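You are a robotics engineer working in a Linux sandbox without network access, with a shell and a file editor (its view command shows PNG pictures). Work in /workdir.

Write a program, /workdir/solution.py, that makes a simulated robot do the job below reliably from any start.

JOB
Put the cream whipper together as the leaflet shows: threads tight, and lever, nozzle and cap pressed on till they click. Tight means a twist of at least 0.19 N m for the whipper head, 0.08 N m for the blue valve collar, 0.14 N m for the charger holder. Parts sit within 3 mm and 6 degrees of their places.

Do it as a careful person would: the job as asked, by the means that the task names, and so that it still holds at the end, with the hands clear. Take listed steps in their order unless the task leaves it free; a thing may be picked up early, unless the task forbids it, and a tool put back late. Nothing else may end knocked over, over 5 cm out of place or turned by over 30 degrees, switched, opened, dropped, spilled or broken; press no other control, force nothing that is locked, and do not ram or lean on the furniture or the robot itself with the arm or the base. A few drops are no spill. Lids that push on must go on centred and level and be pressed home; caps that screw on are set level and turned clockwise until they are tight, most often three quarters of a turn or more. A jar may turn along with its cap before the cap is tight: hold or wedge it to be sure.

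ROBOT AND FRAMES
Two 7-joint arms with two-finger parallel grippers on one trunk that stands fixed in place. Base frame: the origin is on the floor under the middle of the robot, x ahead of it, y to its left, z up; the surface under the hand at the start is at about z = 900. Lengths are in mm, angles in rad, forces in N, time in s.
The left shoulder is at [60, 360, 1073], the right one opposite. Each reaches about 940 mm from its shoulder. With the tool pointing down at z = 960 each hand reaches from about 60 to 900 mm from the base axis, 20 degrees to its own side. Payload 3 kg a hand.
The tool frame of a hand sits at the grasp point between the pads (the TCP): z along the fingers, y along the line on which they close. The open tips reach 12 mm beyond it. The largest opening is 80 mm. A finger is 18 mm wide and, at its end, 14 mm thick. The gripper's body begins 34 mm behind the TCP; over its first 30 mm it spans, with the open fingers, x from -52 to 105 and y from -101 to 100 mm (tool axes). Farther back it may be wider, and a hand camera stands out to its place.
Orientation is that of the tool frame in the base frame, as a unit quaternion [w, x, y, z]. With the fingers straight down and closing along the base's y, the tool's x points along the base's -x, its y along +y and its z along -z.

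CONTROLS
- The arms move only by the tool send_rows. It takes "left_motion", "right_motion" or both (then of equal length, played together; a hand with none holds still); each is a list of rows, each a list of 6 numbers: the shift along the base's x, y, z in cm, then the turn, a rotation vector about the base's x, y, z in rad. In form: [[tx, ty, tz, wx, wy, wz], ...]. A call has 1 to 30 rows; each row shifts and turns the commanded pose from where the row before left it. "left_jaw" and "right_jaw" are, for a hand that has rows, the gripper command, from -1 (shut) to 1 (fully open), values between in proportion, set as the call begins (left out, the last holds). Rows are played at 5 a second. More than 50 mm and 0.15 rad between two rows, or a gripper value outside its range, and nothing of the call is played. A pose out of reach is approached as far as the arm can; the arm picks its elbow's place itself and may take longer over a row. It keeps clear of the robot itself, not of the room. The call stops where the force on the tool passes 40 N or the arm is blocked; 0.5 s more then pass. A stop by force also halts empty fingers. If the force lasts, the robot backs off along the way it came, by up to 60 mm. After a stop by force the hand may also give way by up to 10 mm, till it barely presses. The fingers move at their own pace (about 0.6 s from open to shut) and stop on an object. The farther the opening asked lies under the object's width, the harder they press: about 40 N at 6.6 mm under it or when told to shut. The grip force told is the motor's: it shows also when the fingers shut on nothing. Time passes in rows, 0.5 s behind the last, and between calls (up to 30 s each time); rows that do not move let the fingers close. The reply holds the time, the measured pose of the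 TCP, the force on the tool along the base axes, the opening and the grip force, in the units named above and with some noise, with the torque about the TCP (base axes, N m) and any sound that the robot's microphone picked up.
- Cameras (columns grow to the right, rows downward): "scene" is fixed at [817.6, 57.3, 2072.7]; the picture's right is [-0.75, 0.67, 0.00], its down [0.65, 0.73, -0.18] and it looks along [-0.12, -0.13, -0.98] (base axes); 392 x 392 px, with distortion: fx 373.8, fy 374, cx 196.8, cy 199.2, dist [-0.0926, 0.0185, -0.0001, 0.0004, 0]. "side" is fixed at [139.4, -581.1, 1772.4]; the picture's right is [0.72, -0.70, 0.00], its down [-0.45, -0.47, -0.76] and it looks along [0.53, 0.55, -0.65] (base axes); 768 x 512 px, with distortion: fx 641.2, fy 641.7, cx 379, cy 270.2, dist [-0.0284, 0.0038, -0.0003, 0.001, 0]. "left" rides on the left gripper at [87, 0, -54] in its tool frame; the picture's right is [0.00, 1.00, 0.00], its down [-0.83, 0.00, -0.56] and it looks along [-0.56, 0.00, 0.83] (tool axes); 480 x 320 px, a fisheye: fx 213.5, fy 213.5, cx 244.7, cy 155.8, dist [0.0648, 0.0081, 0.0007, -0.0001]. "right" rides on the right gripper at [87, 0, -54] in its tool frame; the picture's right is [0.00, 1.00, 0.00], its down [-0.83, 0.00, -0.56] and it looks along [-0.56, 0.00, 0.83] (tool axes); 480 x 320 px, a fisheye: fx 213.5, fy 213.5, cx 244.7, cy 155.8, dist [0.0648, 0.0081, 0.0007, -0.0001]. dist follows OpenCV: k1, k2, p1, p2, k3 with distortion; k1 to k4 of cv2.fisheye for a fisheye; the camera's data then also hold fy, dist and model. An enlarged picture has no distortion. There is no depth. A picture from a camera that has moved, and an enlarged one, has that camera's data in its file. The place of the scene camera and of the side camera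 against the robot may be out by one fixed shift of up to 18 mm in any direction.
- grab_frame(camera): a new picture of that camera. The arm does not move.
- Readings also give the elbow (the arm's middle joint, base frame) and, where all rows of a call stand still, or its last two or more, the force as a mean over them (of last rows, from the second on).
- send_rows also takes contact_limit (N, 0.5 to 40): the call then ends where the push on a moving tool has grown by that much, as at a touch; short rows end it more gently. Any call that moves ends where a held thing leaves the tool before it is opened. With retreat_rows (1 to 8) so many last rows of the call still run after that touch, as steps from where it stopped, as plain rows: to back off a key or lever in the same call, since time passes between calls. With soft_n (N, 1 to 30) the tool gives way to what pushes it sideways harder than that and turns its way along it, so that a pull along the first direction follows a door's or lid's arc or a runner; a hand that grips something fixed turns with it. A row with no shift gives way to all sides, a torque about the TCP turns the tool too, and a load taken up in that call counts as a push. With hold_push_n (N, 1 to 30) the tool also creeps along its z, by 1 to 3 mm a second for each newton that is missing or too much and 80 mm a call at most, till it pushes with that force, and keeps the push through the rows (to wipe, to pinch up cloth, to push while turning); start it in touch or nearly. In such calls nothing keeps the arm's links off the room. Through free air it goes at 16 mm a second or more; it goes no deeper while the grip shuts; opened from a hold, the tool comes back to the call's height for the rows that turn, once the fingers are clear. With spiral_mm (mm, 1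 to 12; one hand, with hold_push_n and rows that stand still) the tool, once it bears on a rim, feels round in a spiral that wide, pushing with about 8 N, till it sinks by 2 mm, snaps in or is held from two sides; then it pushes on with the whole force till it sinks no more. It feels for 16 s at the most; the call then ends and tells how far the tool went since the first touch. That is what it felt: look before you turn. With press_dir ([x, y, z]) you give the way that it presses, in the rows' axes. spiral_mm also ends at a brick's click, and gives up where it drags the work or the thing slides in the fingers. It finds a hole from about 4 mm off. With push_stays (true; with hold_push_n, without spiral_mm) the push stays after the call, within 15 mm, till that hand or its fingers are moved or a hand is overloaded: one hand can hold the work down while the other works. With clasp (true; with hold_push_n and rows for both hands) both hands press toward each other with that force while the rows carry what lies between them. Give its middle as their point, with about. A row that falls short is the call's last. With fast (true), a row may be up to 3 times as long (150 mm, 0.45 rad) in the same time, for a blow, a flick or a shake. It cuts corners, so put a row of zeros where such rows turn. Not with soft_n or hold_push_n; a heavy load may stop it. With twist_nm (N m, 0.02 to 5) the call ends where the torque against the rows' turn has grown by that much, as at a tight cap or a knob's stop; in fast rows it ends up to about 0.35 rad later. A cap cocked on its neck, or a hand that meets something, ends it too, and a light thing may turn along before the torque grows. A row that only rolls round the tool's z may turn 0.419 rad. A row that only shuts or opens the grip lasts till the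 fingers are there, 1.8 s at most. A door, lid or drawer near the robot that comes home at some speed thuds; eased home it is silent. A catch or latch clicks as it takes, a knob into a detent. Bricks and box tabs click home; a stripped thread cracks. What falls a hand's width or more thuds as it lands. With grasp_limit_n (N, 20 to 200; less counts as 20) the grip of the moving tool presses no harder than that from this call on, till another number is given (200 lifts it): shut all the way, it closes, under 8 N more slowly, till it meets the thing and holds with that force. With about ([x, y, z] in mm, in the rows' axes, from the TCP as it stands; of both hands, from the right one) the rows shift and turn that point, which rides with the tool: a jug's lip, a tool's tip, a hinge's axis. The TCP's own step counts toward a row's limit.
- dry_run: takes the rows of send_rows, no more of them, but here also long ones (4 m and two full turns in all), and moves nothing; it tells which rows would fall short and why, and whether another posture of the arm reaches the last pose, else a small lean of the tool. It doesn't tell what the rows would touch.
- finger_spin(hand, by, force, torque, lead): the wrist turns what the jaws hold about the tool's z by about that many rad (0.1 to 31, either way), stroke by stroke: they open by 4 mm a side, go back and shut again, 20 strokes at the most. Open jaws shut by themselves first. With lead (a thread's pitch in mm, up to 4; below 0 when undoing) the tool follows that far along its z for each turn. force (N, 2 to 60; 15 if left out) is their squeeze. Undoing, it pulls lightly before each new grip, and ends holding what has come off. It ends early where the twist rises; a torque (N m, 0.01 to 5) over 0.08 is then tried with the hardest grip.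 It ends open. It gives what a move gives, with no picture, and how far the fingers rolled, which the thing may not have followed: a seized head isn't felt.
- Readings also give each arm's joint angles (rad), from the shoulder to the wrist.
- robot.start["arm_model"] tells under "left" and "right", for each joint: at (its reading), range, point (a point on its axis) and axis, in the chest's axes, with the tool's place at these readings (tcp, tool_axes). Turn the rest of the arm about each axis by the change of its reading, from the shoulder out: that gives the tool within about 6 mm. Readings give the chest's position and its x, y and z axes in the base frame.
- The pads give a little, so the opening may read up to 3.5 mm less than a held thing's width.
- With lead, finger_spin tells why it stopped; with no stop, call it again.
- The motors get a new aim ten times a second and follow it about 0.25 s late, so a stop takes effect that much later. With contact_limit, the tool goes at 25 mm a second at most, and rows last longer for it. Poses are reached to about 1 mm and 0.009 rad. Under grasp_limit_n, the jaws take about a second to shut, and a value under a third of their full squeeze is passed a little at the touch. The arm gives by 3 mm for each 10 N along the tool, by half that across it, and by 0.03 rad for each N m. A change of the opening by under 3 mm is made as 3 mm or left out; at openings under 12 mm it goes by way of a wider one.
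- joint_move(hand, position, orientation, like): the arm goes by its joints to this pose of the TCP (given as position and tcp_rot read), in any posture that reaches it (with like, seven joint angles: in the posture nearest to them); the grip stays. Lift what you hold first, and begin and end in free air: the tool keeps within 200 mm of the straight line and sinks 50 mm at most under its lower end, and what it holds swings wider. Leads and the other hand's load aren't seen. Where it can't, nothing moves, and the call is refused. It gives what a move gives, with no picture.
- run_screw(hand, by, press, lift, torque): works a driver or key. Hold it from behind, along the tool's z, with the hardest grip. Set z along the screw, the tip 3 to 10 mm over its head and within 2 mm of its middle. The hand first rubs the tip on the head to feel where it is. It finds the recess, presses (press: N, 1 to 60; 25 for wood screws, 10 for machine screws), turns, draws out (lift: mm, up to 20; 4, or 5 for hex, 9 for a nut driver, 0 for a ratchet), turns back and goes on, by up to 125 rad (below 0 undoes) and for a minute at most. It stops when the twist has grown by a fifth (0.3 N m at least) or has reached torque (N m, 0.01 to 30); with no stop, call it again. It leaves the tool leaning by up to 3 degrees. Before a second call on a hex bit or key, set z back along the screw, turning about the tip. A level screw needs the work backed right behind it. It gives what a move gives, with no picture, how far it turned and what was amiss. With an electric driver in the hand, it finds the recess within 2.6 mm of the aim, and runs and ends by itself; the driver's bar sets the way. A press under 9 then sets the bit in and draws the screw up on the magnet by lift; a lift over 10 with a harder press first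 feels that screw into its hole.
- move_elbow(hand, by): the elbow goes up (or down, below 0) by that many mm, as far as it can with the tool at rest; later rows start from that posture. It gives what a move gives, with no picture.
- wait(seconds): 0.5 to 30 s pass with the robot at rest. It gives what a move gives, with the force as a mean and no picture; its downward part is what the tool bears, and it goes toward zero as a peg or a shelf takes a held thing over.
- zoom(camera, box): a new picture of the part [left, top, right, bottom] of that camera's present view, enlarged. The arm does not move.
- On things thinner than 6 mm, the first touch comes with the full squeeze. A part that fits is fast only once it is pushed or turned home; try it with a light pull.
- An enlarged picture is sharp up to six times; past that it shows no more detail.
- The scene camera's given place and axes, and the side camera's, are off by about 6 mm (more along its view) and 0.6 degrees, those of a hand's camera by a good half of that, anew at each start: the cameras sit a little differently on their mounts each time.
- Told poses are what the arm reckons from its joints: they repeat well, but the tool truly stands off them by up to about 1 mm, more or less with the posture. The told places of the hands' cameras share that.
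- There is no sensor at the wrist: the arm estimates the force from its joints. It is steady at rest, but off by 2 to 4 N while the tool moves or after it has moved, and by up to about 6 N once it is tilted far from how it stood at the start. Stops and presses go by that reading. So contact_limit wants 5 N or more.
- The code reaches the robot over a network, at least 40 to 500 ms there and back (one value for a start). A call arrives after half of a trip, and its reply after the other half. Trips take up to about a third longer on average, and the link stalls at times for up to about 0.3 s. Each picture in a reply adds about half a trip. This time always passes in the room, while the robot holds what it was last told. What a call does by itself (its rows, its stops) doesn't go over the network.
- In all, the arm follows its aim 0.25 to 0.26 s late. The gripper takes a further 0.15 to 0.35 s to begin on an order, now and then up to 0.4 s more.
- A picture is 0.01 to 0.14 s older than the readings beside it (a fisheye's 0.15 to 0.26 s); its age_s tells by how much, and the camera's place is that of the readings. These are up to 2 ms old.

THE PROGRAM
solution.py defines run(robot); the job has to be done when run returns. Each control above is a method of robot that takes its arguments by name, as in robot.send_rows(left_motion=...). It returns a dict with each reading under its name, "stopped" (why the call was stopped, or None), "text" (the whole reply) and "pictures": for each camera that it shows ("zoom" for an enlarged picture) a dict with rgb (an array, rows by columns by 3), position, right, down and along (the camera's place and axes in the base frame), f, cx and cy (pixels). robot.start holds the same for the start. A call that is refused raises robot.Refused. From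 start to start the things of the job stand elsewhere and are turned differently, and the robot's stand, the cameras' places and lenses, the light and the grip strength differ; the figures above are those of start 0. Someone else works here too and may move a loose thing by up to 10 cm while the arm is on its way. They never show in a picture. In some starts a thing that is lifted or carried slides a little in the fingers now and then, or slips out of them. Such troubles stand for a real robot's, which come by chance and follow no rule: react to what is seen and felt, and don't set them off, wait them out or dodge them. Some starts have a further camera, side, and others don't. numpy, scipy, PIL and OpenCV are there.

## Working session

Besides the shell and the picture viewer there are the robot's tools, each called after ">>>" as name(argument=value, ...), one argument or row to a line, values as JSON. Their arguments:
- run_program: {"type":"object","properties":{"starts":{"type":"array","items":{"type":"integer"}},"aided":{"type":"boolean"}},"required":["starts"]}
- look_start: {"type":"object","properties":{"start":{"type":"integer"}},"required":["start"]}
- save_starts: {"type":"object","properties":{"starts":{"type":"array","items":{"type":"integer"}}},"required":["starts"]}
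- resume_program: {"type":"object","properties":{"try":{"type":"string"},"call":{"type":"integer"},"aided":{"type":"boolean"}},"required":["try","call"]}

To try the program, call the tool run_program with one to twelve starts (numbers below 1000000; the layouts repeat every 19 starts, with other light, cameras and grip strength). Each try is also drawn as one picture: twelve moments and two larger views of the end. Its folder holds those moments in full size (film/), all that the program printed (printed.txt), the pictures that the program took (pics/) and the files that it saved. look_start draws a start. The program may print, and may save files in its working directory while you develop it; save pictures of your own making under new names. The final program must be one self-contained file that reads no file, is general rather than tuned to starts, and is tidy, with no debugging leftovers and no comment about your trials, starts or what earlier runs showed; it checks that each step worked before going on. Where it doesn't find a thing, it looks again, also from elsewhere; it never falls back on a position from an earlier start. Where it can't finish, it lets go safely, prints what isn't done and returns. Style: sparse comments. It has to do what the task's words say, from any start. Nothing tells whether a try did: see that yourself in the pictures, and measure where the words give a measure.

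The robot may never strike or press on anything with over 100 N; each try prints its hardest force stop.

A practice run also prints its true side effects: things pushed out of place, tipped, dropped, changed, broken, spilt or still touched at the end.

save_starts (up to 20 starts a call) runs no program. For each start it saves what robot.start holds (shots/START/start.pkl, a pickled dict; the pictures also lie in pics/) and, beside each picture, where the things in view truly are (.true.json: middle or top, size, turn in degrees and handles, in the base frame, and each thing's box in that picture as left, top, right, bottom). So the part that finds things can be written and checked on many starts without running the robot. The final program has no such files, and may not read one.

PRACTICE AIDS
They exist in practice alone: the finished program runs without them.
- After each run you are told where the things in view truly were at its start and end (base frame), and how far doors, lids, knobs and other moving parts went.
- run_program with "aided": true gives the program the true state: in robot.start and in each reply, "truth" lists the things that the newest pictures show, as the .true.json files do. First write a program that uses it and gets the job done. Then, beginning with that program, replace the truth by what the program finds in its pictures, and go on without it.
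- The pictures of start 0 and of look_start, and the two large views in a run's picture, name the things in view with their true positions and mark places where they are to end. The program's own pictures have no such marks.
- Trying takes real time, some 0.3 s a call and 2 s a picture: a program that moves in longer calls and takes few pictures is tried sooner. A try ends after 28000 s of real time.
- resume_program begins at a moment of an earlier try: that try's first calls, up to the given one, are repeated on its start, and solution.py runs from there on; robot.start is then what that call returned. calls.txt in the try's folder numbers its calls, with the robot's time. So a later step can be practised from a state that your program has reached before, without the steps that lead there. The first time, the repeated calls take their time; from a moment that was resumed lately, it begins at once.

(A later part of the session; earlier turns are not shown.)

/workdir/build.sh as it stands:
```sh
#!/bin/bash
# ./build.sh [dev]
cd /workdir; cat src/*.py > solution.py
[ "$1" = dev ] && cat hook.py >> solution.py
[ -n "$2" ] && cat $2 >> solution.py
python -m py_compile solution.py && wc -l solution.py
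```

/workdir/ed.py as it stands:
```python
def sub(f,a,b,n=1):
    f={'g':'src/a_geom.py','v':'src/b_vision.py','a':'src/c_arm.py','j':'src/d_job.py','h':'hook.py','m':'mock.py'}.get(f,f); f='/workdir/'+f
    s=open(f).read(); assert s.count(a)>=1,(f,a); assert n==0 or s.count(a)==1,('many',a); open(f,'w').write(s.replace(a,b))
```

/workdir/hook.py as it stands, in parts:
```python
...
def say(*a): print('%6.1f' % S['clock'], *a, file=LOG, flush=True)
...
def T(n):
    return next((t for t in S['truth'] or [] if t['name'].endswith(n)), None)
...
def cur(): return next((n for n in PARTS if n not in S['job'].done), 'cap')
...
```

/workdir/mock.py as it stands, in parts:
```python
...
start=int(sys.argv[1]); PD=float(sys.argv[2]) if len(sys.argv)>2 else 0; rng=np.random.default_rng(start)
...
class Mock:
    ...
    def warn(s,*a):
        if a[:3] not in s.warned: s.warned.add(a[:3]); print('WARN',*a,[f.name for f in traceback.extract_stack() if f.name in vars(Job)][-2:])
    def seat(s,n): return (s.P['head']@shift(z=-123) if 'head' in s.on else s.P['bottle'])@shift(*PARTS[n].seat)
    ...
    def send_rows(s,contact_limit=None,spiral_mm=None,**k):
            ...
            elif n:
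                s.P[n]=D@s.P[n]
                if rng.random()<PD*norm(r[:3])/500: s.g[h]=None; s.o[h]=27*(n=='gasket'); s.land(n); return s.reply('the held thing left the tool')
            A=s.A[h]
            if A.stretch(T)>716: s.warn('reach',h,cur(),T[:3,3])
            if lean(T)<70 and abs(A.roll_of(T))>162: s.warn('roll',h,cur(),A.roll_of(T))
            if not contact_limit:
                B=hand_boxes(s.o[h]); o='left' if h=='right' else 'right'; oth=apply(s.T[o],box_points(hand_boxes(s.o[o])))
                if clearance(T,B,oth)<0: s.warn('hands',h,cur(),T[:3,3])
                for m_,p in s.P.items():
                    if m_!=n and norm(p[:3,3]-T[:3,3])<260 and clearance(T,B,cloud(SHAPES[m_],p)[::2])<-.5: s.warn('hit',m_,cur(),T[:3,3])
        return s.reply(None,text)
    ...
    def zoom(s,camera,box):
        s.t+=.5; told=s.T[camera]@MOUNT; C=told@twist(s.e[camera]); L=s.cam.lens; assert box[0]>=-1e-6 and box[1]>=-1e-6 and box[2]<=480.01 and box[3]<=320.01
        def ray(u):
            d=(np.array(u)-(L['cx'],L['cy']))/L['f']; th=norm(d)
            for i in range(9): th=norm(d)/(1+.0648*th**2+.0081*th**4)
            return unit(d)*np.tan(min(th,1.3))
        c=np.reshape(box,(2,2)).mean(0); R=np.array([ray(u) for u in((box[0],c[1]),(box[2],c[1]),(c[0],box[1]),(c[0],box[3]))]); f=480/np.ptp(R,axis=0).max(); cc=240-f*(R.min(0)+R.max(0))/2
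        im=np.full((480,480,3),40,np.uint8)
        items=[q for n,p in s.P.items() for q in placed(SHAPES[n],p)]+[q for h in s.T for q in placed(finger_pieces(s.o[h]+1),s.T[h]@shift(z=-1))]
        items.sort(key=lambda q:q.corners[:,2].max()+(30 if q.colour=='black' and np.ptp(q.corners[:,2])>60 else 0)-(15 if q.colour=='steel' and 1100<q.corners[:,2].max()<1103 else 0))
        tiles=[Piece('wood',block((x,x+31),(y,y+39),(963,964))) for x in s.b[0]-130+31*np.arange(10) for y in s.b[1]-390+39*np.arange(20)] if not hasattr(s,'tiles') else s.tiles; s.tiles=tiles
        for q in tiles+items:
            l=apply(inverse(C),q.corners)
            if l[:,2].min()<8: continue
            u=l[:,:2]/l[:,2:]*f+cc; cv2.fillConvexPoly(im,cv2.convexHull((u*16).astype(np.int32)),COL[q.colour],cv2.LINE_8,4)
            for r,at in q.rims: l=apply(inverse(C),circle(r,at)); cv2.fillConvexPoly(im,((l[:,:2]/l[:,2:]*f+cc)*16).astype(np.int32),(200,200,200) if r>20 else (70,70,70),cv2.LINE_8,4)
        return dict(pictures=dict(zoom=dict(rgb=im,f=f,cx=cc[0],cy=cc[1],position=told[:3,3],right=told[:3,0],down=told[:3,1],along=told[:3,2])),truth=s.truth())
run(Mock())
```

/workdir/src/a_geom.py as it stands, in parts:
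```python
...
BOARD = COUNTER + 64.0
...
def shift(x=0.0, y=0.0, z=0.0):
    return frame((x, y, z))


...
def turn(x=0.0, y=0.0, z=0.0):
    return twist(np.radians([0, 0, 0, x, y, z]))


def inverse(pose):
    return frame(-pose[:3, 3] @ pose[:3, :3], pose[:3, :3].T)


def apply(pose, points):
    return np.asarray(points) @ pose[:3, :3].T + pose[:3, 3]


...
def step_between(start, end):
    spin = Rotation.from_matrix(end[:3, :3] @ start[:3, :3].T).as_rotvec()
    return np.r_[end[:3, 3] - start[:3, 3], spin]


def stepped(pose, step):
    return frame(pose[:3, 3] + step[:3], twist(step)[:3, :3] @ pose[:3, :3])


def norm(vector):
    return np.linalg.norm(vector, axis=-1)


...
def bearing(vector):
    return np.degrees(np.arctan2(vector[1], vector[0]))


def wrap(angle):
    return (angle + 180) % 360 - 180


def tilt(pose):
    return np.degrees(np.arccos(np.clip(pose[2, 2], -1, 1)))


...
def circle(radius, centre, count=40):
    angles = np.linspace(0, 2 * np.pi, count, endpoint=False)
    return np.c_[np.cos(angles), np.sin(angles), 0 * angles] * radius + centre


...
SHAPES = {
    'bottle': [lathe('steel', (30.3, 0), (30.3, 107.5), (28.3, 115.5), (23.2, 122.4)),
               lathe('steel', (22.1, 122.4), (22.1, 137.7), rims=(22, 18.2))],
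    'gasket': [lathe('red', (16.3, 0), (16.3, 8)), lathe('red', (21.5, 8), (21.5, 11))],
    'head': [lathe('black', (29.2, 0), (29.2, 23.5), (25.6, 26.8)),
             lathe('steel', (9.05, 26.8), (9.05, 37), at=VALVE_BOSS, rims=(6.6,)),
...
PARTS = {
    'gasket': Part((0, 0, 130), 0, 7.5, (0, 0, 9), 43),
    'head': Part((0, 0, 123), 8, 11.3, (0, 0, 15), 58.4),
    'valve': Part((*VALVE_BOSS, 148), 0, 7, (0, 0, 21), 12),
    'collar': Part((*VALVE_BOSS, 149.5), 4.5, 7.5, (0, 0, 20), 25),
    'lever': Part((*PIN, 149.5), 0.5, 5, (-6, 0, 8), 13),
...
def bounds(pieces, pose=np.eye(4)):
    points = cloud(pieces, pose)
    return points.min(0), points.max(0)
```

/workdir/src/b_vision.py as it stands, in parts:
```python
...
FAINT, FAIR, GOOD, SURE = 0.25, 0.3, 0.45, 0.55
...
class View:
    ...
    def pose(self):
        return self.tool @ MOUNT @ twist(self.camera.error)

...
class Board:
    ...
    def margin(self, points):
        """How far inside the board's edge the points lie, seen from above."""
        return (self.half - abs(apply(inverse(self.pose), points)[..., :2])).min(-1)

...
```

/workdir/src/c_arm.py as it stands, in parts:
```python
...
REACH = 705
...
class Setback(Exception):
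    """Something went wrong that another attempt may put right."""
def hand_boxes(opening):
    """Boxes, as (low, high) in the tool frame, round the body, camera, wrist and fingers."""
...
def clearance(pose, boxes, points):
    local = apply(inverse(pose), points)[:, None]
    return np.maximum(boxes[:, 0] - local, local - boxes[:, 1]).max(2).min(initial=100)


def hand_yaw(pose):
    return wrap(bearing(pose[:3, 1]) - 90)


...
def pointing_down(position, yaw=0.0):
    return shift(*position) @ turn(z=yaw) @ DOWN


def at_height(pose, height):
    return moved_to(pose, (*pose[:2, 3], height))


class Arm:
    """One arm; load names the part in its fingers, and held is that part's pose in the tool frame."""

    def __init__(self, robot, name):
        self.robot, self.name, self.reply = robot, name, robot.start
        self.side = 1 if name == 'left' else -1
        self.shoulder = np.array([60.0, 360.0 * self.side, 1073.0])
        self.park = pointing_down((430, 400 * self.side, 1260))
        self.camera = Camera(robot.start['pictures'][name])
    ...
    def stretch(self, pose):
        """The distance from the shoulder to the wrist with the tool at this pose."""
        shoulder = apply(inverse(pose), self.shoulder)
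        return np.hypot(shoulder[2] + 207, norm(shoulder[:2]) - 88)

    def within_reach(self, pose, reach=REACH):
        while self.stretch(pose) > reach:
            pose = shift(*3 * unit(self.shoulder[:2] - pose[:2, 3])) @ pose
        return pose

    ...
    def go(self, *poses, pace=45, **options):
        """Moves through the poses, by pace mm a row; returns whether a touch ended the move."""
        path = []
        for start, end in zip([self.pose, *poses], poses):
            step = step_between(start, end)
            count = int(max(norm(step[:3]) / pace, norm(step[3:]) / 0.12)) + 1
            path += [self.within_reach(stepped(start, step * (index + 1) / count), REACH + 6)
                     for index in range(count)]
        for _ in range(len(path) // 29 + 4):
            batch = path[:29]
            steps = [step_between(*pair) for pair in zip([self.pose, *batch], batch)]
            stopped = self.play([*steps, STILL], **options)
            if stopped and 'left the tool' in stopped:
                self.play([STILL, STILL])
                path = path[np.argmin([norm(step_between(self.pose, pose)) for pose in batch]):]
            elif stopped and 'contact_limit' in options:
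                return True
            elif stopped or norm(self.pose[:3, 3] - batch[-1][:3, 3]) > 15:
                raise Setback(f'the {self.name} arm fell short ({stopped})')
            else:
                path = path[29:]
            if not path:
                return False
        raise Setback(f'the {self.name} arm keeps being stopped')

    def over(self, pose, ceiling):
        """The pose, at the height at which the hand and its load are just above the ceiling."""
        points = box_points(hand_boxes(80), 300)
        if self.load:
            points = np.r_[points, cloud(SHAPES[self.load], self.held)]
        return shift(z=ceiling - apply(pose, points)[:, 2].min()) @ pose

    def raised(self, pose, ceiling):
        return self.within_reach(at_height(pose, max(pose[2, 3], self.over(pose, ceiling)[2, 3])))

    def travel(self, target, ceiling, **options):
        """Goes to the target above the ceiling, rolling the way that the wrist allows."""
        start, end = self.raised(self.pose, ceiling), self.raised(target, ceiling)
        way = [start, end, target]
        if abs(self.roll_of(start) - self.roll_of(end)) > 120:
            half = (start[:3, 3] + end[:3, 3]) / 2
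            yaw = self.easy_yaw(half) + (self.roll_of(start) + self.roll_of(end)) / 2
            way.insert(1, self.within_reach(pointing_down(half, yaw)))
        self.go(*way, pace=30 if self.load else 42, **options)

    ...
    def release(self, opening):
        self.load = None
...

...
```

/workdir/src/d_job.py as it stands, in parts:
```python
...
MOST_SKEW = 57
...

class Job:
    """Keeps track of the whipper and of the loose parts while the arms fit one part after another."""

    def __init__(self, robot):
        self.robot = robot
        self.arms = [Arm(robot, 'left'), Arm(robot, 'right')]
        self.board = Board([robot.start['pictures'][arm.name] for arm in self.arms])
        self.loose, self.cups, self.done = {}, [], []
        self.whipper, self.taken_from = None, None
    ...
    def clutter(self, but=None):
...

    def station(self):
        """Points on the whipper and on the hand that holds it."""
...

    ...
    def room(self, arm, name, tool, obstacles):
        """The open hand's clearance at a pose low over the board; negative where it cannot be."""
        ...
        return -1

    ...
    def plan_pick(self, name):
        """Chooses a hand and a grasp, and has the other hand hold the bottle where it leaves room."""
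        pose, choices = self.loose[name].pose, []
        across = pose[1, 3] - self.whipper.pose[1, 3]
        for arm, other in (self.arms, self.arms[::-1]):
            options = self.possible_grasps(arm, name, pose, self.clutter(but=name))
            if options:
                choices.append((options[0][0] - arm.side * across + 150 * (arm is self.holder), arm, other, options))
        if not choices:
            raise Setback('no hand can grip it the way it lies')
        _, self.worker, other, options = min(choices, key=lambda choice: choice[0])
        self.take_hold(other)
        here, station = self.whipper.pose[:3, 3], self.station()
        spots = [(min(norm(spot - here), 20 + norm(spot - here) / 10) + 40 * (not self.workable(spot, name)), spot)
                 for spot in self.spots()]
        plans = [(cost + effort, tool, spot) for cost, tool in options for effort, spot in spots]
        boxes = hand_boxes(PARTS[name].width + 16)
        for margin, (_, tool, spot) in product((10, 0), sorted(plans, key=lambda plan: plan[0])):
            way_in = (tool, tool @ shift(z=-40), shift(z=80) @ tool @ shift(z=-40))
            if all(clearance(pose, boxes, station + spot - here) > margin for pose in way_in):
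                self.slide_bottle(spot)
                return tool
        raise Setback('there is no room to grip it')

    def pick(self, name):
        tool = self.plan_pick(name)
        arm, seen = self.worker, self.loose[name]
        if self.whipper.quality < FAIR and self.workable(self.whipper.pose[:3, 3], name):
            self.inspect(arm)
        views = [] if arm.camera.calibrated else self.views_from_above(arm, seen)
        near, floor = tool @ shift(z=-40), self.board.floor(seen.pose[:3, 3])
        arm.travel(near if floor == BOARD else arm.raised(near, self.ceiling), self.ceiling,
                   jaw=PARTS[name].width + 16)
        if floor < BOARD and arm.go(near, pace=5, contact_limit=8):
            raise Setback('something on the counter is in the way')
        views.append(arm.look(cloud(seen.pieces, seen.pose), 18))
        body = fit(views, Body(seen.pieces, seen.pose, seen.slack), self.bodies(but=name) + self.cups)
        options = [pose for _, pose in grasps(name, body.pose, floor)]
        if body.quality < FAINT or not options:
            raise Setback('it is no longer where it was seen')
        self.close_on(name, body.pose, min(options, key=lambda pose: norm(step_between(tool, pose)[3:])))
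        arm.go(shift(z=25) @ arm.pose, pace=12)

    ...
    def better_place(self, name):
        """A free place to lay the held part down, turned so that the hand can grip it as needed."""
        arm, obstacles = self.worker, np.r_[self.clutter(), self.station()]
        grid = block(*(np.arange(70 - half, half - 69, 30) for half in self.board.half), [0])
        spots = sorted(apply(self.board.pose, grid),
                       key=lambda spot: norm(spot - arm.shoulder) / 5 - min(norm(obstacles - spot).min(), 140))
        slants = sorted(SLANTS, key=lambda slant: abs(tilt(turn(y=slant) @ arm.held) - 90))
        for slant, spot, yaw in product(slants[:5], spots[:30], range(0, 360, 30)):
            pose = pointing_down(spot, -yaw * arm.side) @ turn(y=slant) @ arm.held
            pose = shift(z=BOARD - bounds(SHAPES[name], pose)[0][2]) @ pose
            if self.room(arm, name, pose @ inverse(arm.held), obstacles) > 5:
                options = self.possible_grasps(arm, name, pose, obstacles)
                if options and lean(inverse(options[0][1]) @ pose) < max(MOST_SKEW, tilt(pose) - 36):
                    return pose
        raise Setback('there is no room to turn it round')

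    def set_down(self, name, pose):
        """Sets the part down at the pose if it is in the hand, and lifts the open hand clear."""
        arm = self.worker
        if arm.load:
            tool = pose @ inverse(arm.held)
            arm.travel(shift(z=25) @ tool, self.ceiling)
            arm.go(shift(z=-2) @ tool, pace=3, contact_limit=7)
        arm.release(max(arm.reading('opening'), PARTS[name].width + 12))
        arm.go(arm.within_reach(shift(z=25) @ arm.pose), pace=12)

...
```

```bash
cd /workdir && export PYTHONPATH=.:$PYTHONPATH OMP_NUM_THREADS=1 OPENBLAS_NUM_THREADS=1 && python - <<'E'
from ed import sub
sub('v',"0.25, 0.3, 0.45, 0.55","0.25, 0.35, 0.45, 0.55")
sub('j',"""                if body.quality > GOOD:
                    self.loose""","""                if body.quality > SURE:
                    self.loose""")
sub('j',"""        self.whipper, self.taken_from = None, None
""","""        self.whipper, self.taken_from, self.favoured_yaw = None, None, 0
""")
sub('j',"""                cost = 10 * skew + 500 * (skew > MOST_SKEW) + abs(hand_yaw(tool)) / 5 + 10 * max(5 - room, 0)
                found.append((cost, tool))
""","""                cost = 10 * skew + 500 * (skew > MOST_SKEW) + 10 * max(5 - room, 0)
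                found.append((cost + abs(wrap(hand_yaw(tool) - self.favoured_yaw)) / 5, tool))
""")
sub('j','''        """Fits one part, trying again after setbacks."""
        near = None
        self.worker.clicked = False
        for _ in range(8):
''','''        """Fits one part, trying again after setbacks, and then also with the hand turned."""
        near = None
        self.worker.clicked = False
        for yaw in (0, 0, 45, -45, 0, 90, -90, 0, 45, -45):
            self.favoured_yaw = yaw
''')
sub('m',"""            if n not in s.on and norm(s.P[n][:2,3]-s.seat(n)[:2,3])<3""","""            if n not in s.on and 20<tilt(s.P[n])<130:
                c=apply(s.P[n],np.mean(bounds(SHAPES[n]),0)); R=turn(z=bearing(s.P[n][:3,2]))@turn(y=180 if n=='cap' and tilt(s.P[n])<70 else 90); lo,hi=bounds(SHAPES[n],R); s.P[n]=shift(*(c-(lo+hi)/2)[:2],964-lo[2])@R
            if n not in s.on and norm(s.P[n][:2,3]-s.seat(n)[:2,3])<3""")
sub('h',"l[:110]","l[:190]")
E
cat > tmp/stage2.py <<'E'
# practice only: the hand lays some parts on their sides, or lets go of them just over the seat, once
STAGE = {}
_asm = Job.assemble
def assemble(j):
    k = int(j.robot.start['left_position'][0] * 10); S['rng'] = rng = np.random.default_rng(k)
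    if k % 4 or 'MOCKALL' in __import__('os').environ:
        STAGE.update({n: 'seat' for n in rng.choice(list(PARTS), 2, replace=False)})
        STAGE.update({n: 'lay' for n in rng.choice(['valve', 'collar', 'charger', 'holder', 'nozzle', 'cap'], 6 if 'MOCKALL' in __import__('os').environ else 3, replace=False)})
    say('STAGE', {str(n): v for n, v in STAGE.items()}); _asm(j)
Job.assemble = assemble
_bring = Job.bring
def bring(j, name):
    how, arm, rng = STAGE.pop(name, None), j.worker, S['rng']
    if how == 'lay':
        obstacles = np.r_[j.clutter(), j.station()]
        for i in range(2000):
            spot = (j.taken_from[:3, 3] + j.whipper.pose[:3, 3]) / 2 + np.r_[rng.normal(0, 80, 2), 0]; yaw = rng.uniform(-180, 180)
            tool = arm.over(pointing_down(spot, yaw) @ turn(y=56 if name == 'cap' else 45), BOARD + 2)
            if j.board.margin(spot) > 60 and norm(obstacles - spot).min() > 50 and j.room(arm, name, shift(z=2) @ tool, obstacles) > 12 and j.room(arm, name, shift(z=80) @ tool, obstacles) > 12: break
        arm.travel(shift(z=25) @ tool, j.ceiling); arm.go(tool, pace=4, contact_limit=8)
        arm.release(PARTS[name].width + 12); arm.go(arm.pose @ shift(z=-40), pace=8)
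        raise Setback('STAGED lay, yaw %.0f' % yaw)
    home = _bring(j, name)
    if how == 'seat':
        arm.go(shift(*rng.normal(0, .7, 2), PARTS[name].entered + 12) @ home, pace=4, contact_limit=8); arm.release(PARTS[name].width + 8)
        raise Setback('STAGED seat')
    return home
Job.bring = bring
E
./build.sh dev tmp/stage2.py; export MOCKALL=1; python mock.py 4 > tmp/o4.txt 2>&1 &  python mock.py 1; wait; cat tmp/o4.txt
```

```text
1413 solution.py
gasket: in place (+0.0 mm)
WARN hands left head [ 579.4  -89.9 1115. ] ['fasten', 'screw']
head: tight at 0.25 N m (+0.2 mm)
valve: STAGED lay, yaw -49
valve: in place (+0.2 mm)
collar: STAGED lay, yaw -99
collar: tight at 0.25 N m (+0.2 mm)
lever: clicked on (+0.2 mm)
charger: STAGED lay, yaw -61
charger: in place (+0.2 mm)
holder: STAGED lay, yaw -56
holder: tight at 0.25 N m (+0.2 mm)
nozzle: STAGED lay, yaw -59
nozzle: clicked on (+0.2 mm)
cap: STAGED lay, yaw -67
cap: it does not go onto its seat
cap: clicked on (+0.2 mm)
The whipper is assembled.
gasket: in place (+0.2 mm)
WARN hands left head [ 624.  -36. 1115.] ['fasten', 'screw']
head: tight at 0.25 N m (+0.2 mm)
WARN hands left valve [ 625.8   79.6 1120.4] ['attempt', 'bring']
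WARN hit head valve [ 626.2   79.4 1107. ] ['attempt', 'bring']
WARN hit bottle valve [ 627.1   79.  1080.2] ['attempt', 'bring']
WARN hit gasket valve [ 627.1   79.  1080.2] ['attempt', 'bring']
valve: STAGED lay, yaw -81
valve: in place (+0.2 mm)
collar: STAGED lay, yaw -174
collar: tight at 0.25 N m (+0.2 mm)
lever: clicked on (+0.2 mm)
charger: STAGED lay, yaw 147
charger: in place (+0.0 mm)
holder: STAGED lay, yaw 90
holder: tight at 0.25 N m (+0.2 mm)
nozzle: STAGED lay, yaw -34
nozzle: clicked on (+0.0 mm)
cap: STAGED lay, yaw 126
cap: it does not go onto its seat
cap: clicked on (+0.2 mm)
The whipper is assembled.
```

```bash
cd /workdir && sed -n '/cap: STAGED/,$p' tmp/m1/log.txt | cut -c1-170 | head -40; grep "PLAN\|hover" tmp/m4/log.txt | cut -c1-90
```

```text
 823.0 PRINT cap: STAGED lay, yaw -67
 823.0 trouble [ 624.6 -321.8 1012.5] | cap 609,-286,964 y113 t180
 825.6 cleared | cap 609,-286,964 y113 t180
 830.4 scan right [ 624.6 -321.8]
 830.4   found cap q1.00 err [1.6 0.4 0. ] tilt 0/true 180
 830.4 PLAN cap right yaw 0 lean 0 bottle [578.7 -29.9] | bottle 578,-29,964 y0 t0
 840.3 gripped cap q0.54 skew 0 err [ 2.4 -0.   0. ] tilt 0/true 180 o 18.1 30
 846.9 hover cap yaw -74 lean 0 q0.96 whipper err [-0.  -0.1 -0. ] dyaw 0.1 held q0.85 [ 0. -0. 14.] err [ 0.7 -2.3 -0. ] tilt 0/true 180
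 853.3 lower cap False off [-0.  0. -8.] | cap 578,-43,1169 y39 t179
 855.1 hover cap yaw -74 lean 0 q0.96 whipper err [-0.  -0.1 -0. ] dyaw 0.0 held q0.85 [ 0. -0. 14.] err [ 0.6 -2.3 -0. ] tilt 0/true 180
 861.5 lower cap False off [ 0. -0. -8.] | cap 578,-43,1169 y39 t179
 863.3 hover cap yaw -74 lean 0 q0.95 whipper err [-0.  -0.1 -0. ] dyaw 0.0 held q0.85 [ 0. -0. 14.] err [ 0.6 -2.3 -0. ] tilt 0/true 180
 869.7 lower cap False off [-0.  0. -8.] | cap 578,-43,1169 y39 t179
 869.7 PRINT cap: it does not go onto its seat
 869.7 trouble [ 578.9  -45.7 1183. ] | cap 578,-43,1169 y39 t179
 877.7     set_down/go [ 611.9 -286.7  977.6] F [0. 0. 0.] o 18.1 30 | cap 609,-286,963 y113 t179
 880.3 cleared | cap 609,-286,963 y113 t179
 883.1 scan right [ 611.9 -286.7]
 883.1   found cap q1.00 err [1.6 0.1 0.4] tilt 0/true 180
 883.1 PLAN cap right yaw 45 lean 0 bottle [578.6 -30. ] | bottle 578,-29,964 y0 t0
 894.0 gripped cap q0.60 skew 0 err [1.5 1.5 0.4] tilt 0/true 180 o 18.1 30
 902.0 hover cap yaw -74 lean 0 q0.95 whipper err [-0.  -0.1 -0. ] dyaw 0.0 held q0.82 [ 0.  0. 14.] err [ 0.6 -2.   0.4] tilt 0/true 180
 908.4     lower/go [ 578.9  -45.7 1183.5] F [0. 0. 0.] o 18.1 30 | cap 578,-43,1169 y-5 t179
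 908.4 lower cap True off [ 0.  -0.  -7.5] | cap 578,-43,1169 y-5 t179
 909.6     fasten/press [ 578.9  -45.7 1183.5] F [0.  0.  6.6] o 18.1 30 | cap 578,-43,1169 y-5 t179
 910.8     fasten/press [ 578.9  -45.7 1183.5] F [ 0.   0.  13.2] o 18.1 30 | cap 578,-43,1169 y-5 t179
 912.0     fasten/press [ 578.9  -45.7 1183.5] F [ 0.   0.  19.8] o 18.1 30 | cap 578,-43,1160 y-5 t179 heard: snap
 913.0     fasten/press [ 578.9  -45.7 1183.5] F [0. 0. 0.] o 18.1 30 | cap 578,-43,1160 y-5 t179
 925.6 probe cap 0.2 | cap 578,-45,1176 y-5 t0 | bottle 578,-29,964 y0 t0
 925.6 PRINT cap: clicked on (+0.2 mm)
 933.1 inspect right q0.90 err [-0.  0. -0.] dyaw 0.2 cam [-1.2  1.2  1.9  0.1  0.1  0.1]
 945.6 PRINT The whipper is assembled.
 945.6 END | bottle 578,-29,964 y0 t0 | gasket 578,-29,1094 y0 t0 | head 578,-29,1086 y-179 t0 | valve 578,-45,1111 y-59 t0 | collar 578,-45,1113 y-74 t0 | lever 616,-29,
  52.0 PLAN gasket left yaw 0 lean 0 bottle [ 624.9 -185.9] | bottle 624,-185,964 y0 t0
  81.3 hover gasket yaw 1 lean 0 q0.84 whipper err [ 0. -0.  0.] held q0.71 [-0. -0. 15.] 
 106.6 PLAN head left yaw -15 lean 12 bottle [623.9 -35.9] | bottle 623,-35,964 y0 t0
 121.8 hover head yaw 0 lean 12 q0.64 whipper err [ 0.1 -0.   0. ] held q0.83 [ 3.1  0.  2
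 199.3 PLAN valve left yaw -105 lean 0 bottle [623.9 -35.9] | bottle 623,-35,964 y0 t0
 234.9 PLAN valve left yaw -81 lean 42 bottle [ 625.  -200.9] | bottle 625,-200,964 y0 t0
 259.0 hover valve yaw -60 lean 48 q0.95 whipper err [-0.1 -0.3  0. ] dyaw 0.1 held q1.00 
 291.8 PLAN collar left yaw 0 lean 0 bottle [623.8 -20.9] | bottle 623,-20,964 y0 t0
 336.3 PLAN collar left yaw -174 lean 42 bottle [623.8 -20.9] | bottle 623,-20,964 y0 t0
 360.0 hover collar yaw -74 lean 48 q0.95 whipper err [-0.2 -0.3  0. ] dyaw 0.2 held q0.98
 465.5 PLAN lever right yaw 0 lean 0 bottle [623.8 -20.9] | bottle 623,-20,964 y0 t0
 495.6 hover lever yaw -164 lean 0 q0.95 whipper err [ 0.1 -0.1  0. ] dyaw 0.3 held q1.00 
 529.1 PLAN charger right yaw 0 lean 0 bottle [623.8 -21. ] | bottle 623,-20,964 y0 t0
 565.5 PLAN charger right yaw 147 lean 42 bottle [623.8 -21. ] | bottle 623,-20,964 y0 t0
 589.1 hover charger yaw 60 lean 48 q0.91 whipper err [0.6 0.2 0. ] dyaw 0.2 held q0.89 [3
 622.1 PLAN holder right yaw 0 lean 0 bottle [624.1 -65.9] | bottle 624,-65,964 y0 t0
 667.1 PLAN holder right yaw 90 lean 42 bottle [624.  -50.9] | bottle 624,-50,964 y0 t0
 690.4 hover holder yaw 61 lean 48 q0.92 whipper err [0.7 0.3 0. ] dyaw 0.3 held q1.00 [38
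 767.1 PLAN nozzle right yaw 0 lean 0 bottle [624.2 -65.9] | bottle 624,-65,964 y0 t0
 797.7 PLAN nozzle right yaw -33 lean 42 bottle [624.2 -65.9] | bottle 624,-65,964 y0 t0
 817.7 hover nozzle yaw 76 lean 50 q0.89 whipper err [0.6 0.2 0. ] dyaw 0.4 held q1.00 [12
 853.0 PLAN cap right yaw 0 lean 0 bottle [624.2 -65.9] | bottle 624,-65,964 y0 t0
 889.6 PLAN cap right yaw 0 lean 0 bottle [624.2 -65.9] | bottle 624,-65,964 y0 t0
 906.1 hover cap yaw -59 lean 0 q0.95 whipper err [-0.1 -0.1  0. ] dyaw 0.2 held q0.83 [ 0
 914.3 hover cap yaw -59 lean 0 q0.96 whipper err [-0.1 -0.1  0. ] dyaw 0.2 held q0.83 [ 0
 922.5 hover cap yaw -59 lean 0 q0.96 whipper err [-0.1 -0.1  0. ] dyaw 0.2 held q0.83 [ 0
 942.1 PLAN cap right yaw 45 lean 0 bottle [624.1 -66. ] | bottle 624,-65,964 y0 t0
 960.6 hover cap yaw -59 lean 0 q0.96 whipper err [-0.1 -0.1  0. ] dyaw 0.2 held q0.80 [ 0
```

```bash
cd /workdir && export PYTHONPATH=.:$PYTHONPATH OMP_NUM_THREADS=1 OPENBLAS_NUM_THREADS=1 && python - <<'E'
from ed import sub
sub('a','''        path = []
        for start, end in zip([self.pose, *poses], poses):
            step = step_between(start, end)
            count = int(max(norm(step[:3]) / pace, norm(step[3:]) / 0.12)) + 1
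            path += [self.within_reach(stepped(start, step * (index + 1) / count), REACH + 6)
                     for index in range(count)]
''','''        reach = np.clip(max(self.stretch(self.pose), self.stretch(poses[-1])) + 1, REACH, REACH + 8)
        path = [self.within_reach(pose, reach) for pose in interpolate([self.pose, *poses], pace)]
        path = list(interpolate([self.pose, *path], 47))
''')
sub('a','''class Arm:''','''def interpolate(poses, pace):
    for start, end in zip(poses, poses[1:]):
        step = step_between(start, end)
        count = int(max(norm(step[:3]) / pace, norm(step[3:]) / 0.12)) + 1
        yield from (stepped(start, step * (index + 1) / count) for index in range(count))


class Arm:''')
sub('a','''    def raised(self, pose, ceiling):
        return self.within_reach(at_height(pose, max(pose[2, 3], self.over(pose, ceiling)[2, 3])))
''','''    def raised(self, pose, ceiling):
        return at_height(pose, max(pose[2, 3], self.over(pose, ceiling)[2, 3]))
''')
sub('a',"way.insert(1, self.within_reach(pointing_down(half, yaw)))","way.insert(1, pointing_down(half, yaw))")
sub('a',"way = [start, end, target]","way = [start, end, self.within_reach(target)]")
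sub('a',"""        while self.stretch(pose) > reach:
            pose = shift(*3 * unit""","""        while self.stretch(pose) > reach:
            pose = shift(*2 * unit""")
sub('j',"""            way_in = (tool, tool @ shift(z=-40), shift(z=80) @ tool @ shift(z=-40))
            if all(clearance(pose, boxes, station + spot - here) > margin for pose in way_in):""","""            if all(clearance(pose, boxes, station + spot - here) > margin for pose in way_down(self.worker, tool)):""")
sub('j','''class Job:''','''def way_down(arm, tool):
    """Poses that the hand passes on its way to a grasp and back."""
    for rise, back in product(range(0, 151, 50), (0, 40)):
        yield arm.within_reach(shift(z=rise) @ tool @ shift(z=-back))


class Job:''')
sub('j',"""            if self.room(arm, name, pose @ inverse(arm.held), obstacles) > 5:
""","""            tool = pose @ inverse(arm.held)
            if self.room(arm, name, tool, obstacles) > 5 and all(
                    clearance(passed, hand_boxes(40), obstacles) > 5 for passed in way_down(arm, tool)):
""")
sub('j',"arm.go(arm.within_reach(shift(z=25) @ arm.pose), pace=12)","arm.go(shift(z=25) @ arm.pose, pace=12)")
sub('m',"""        return dict(pictures=dict(zoom""","""        if apply(inverse(s.P['cap']),C[:3,3])[2]<0:
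            l=apply(inverse(C)@s.P['cap'],circle(6.5,(0,0,0)))
            if l[:,2].min()>8: cv2.fillConvexPoly(im,((l[:,:2]/l[:,2:]*f+cc)*16).astype(np.int32),(110,20,18),cv2.LINE_8,4)
        return dict(pictures=dict(zoom""")
sub('m',"if clearance(T,B,oth)<0: s.warn('hands',h,cur(),T[:3,3])","if clearance(T,B,oth)<0: s.warn('hands',h,cur(),T[:3,3],clearance(T,B,oth),hand_yaw(T))")
sub('tmp/stage2.py',"j.room(arm, name, shift(z=80) @ tool, obstacles) > 12: break","all(clearance(p, hand_boxes(40), obstacles) > 12 for p in way_down(arm, tool)): break")
E
./build.sh dev tmp/stage2.py; export MOCKALL=1; python mock.py 4 > tmp/o4.txt 2>&1 &  python mock.py 1; wait; cat tmp/o4.txt; sed -n '/cap: STAGED/,$p' tmp/m1/log.txt | cut -c1-170 | head -20
```

```text
1424 solution.py
gasket: in place (+0.0 mm)
WARN hands left head [ 579.4  -89.9 1115. ] -0.25461521150442934 41.99999999999997 ['fasten', 'screw']
head: tight at 0.25 N m (+0.2 mm)
valve: STAGED lay, yaw -49
valve: in place (+0.2 mm)
collar: STAGED lay, yaw 53
collar: tight at 0.25 N m (+0.2 mm)
lever: clicked on (+0.2 mm)
charger: STAGED lay, yaw -61
charger: in place (+0.2 mm)
holder: STAGED lay, yaw -31
holder: tight at 0.25 N m (+0.2 mm)
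nozzle: STAGED lay, yaw 94
nozzle: clicked on (+0.2 mm)
cap: STAGED lay, yaw -1
cap: it has to be gripped from another side
cap: clicked on (+0.2 mm)
The whipper is assembled.
gasket: in place (+0.2 mm)
WARN hands left head [ 624.  -36. 1115.] -0.26945593907028353 41.99999999999994 ['fasten', 'screw']
head: tight at 0.25 N m (+0.2 mm)
WARN hands left valve [ 629.3   77.9 1120.4] -3.9824869833360026 -81.23033549969503 ['attempt', 'bring']
WARN hit head valve [ 629.3   77.9 1107. ] ['attempt', 'bring']
WARN hit bottle valve [ 629.3   77.9 1080.2] ['attempt', 'bring']
WARN hit gasket valve [ 629.3   77.9 1080.2] ['attempt', 'bring']
valve: STAGED lay, yaw -81
valve: in place (+0.2 mm)
collar: STAGED lay, yaw -174
collar: tight at 0.25 N m (+0.2 mm)
lever: clicked on (+0.2 mm)
charger: STAGED lay, yaw 147
charger: in place (+0.0 mm)
holder: STAGED lay, yaw -75
holder: tight at 0.25 N m (+0.2 mm)
nozzle: STAGED lay, yaw -15
nozzle: clicked on (+0.2 mm)
cap: STAGED lay, yaw 122
cap: it has to be gripped from another side
cap: clicked on (+0.0 mm)
The whipper is assembled.
 819.3 PRINT cap: STAGED lay, yaw -1
 819.3 trouble [ 623.6 -295.5 1012.5] | cap 585,-294,964 y179 t180
 821.9 cleared | cap 585,-294,964 y179 t180
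 825.9 scan right [ 623.6 -295.5]
 825.9   found cap q1.00 err [0.2 0.  0. ] tilt 180/true 180
 825.9 PLAN cap right yaw 0 lean 42 bottle [578.6 -29.9] | bottle 578,-29,964 y0 t0
 836.8 gripped cap q1.00 skew 138 err [ 0.2  0.  -0. ] tilt 180/true 180 o 18.1 30
 838.4 PRINT cap: it has to be gripped from another side
 838.4 trouble [ 581.6 -294.9 1005.9] | cap 585,-294,988 y179 t180
 849.4     set_down/go [ 597.1 -359.7  978.3] F [0. 0. 0.] o 18.1 30 | cap 588,-359,963 y171 t96
 852.0 cleared | cap 588,-359,964 y179 t90
 855.8 scan right [ 597.1 -359.7]
 855.8   found cap q1.00 err [0.2 0.1 0. ] tilt 90/true 90
 855.8 PLAN cap right yaw -1 lean 42 bottle [578.6 -29.9] | bottle 578,-29,964 y0 t0
 866.7 gripped cap q1.00 skew 48 err [ 0.  0. -0.] tilt 90/true 90 o 18.1 30
 874.3 hover cap yaw -44 lean 48 q0.91 whipper err [-0.   0.1 -0. ] dyaw 0.2 held q0.94 [-4.  -0.  13.5] err [-0.  0. -0.]
 880.9     lower/go [ 584.2  -50.6 1191.1] F [0. 0. 0.] o 18.1 30 | cap 578,-45,1179 y136 t0
 880.9 lower cap True off [-0.   0.   2.1] | cap 578,-45,1179 y136 t0
 882.1     fasten/press [ 584.2  -50.6 1191.1] F [0.  0.  6.6] o 18.1 30 | cap 578,-45,1179 y136 t0
 883.3     fasten/press [ 584.2  -50.6 1191.1] F [ 0.   0.  13.2] o 18.1 30 | cap 578,-45,1179 y136 t0
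```

```bash
cd /workdir && ls && wc -l src/*.py && cat build.sh
```

```text
__pycache__
base0.py
build.sh
dev.py
ed.py
exp2.py
exp3.py
exp4.py
exp_base.py
exp_head.py
hook.py
kin.py
lg.sh
mock.py
mont.py
pics
refit.py
runs
shapefit.py
sheet.py
shots
solution.py
src
start0
sum.sh
tmp
  165 src/a_geom.py
  397 src/b_vision.py
  203 src/c_arm.py
  541 src/d_job.py
 1306 total
#!/bin/bash
# ./build.sh [dev]
cd /workdir; cat src/*.py > solution.py
[ "$1" = dev ] && cat hook.py >> solution.py
[ -n "$2" ] && cat $2 >> solution.py
python -m py_compile solution.py && wc -l solution.py
```

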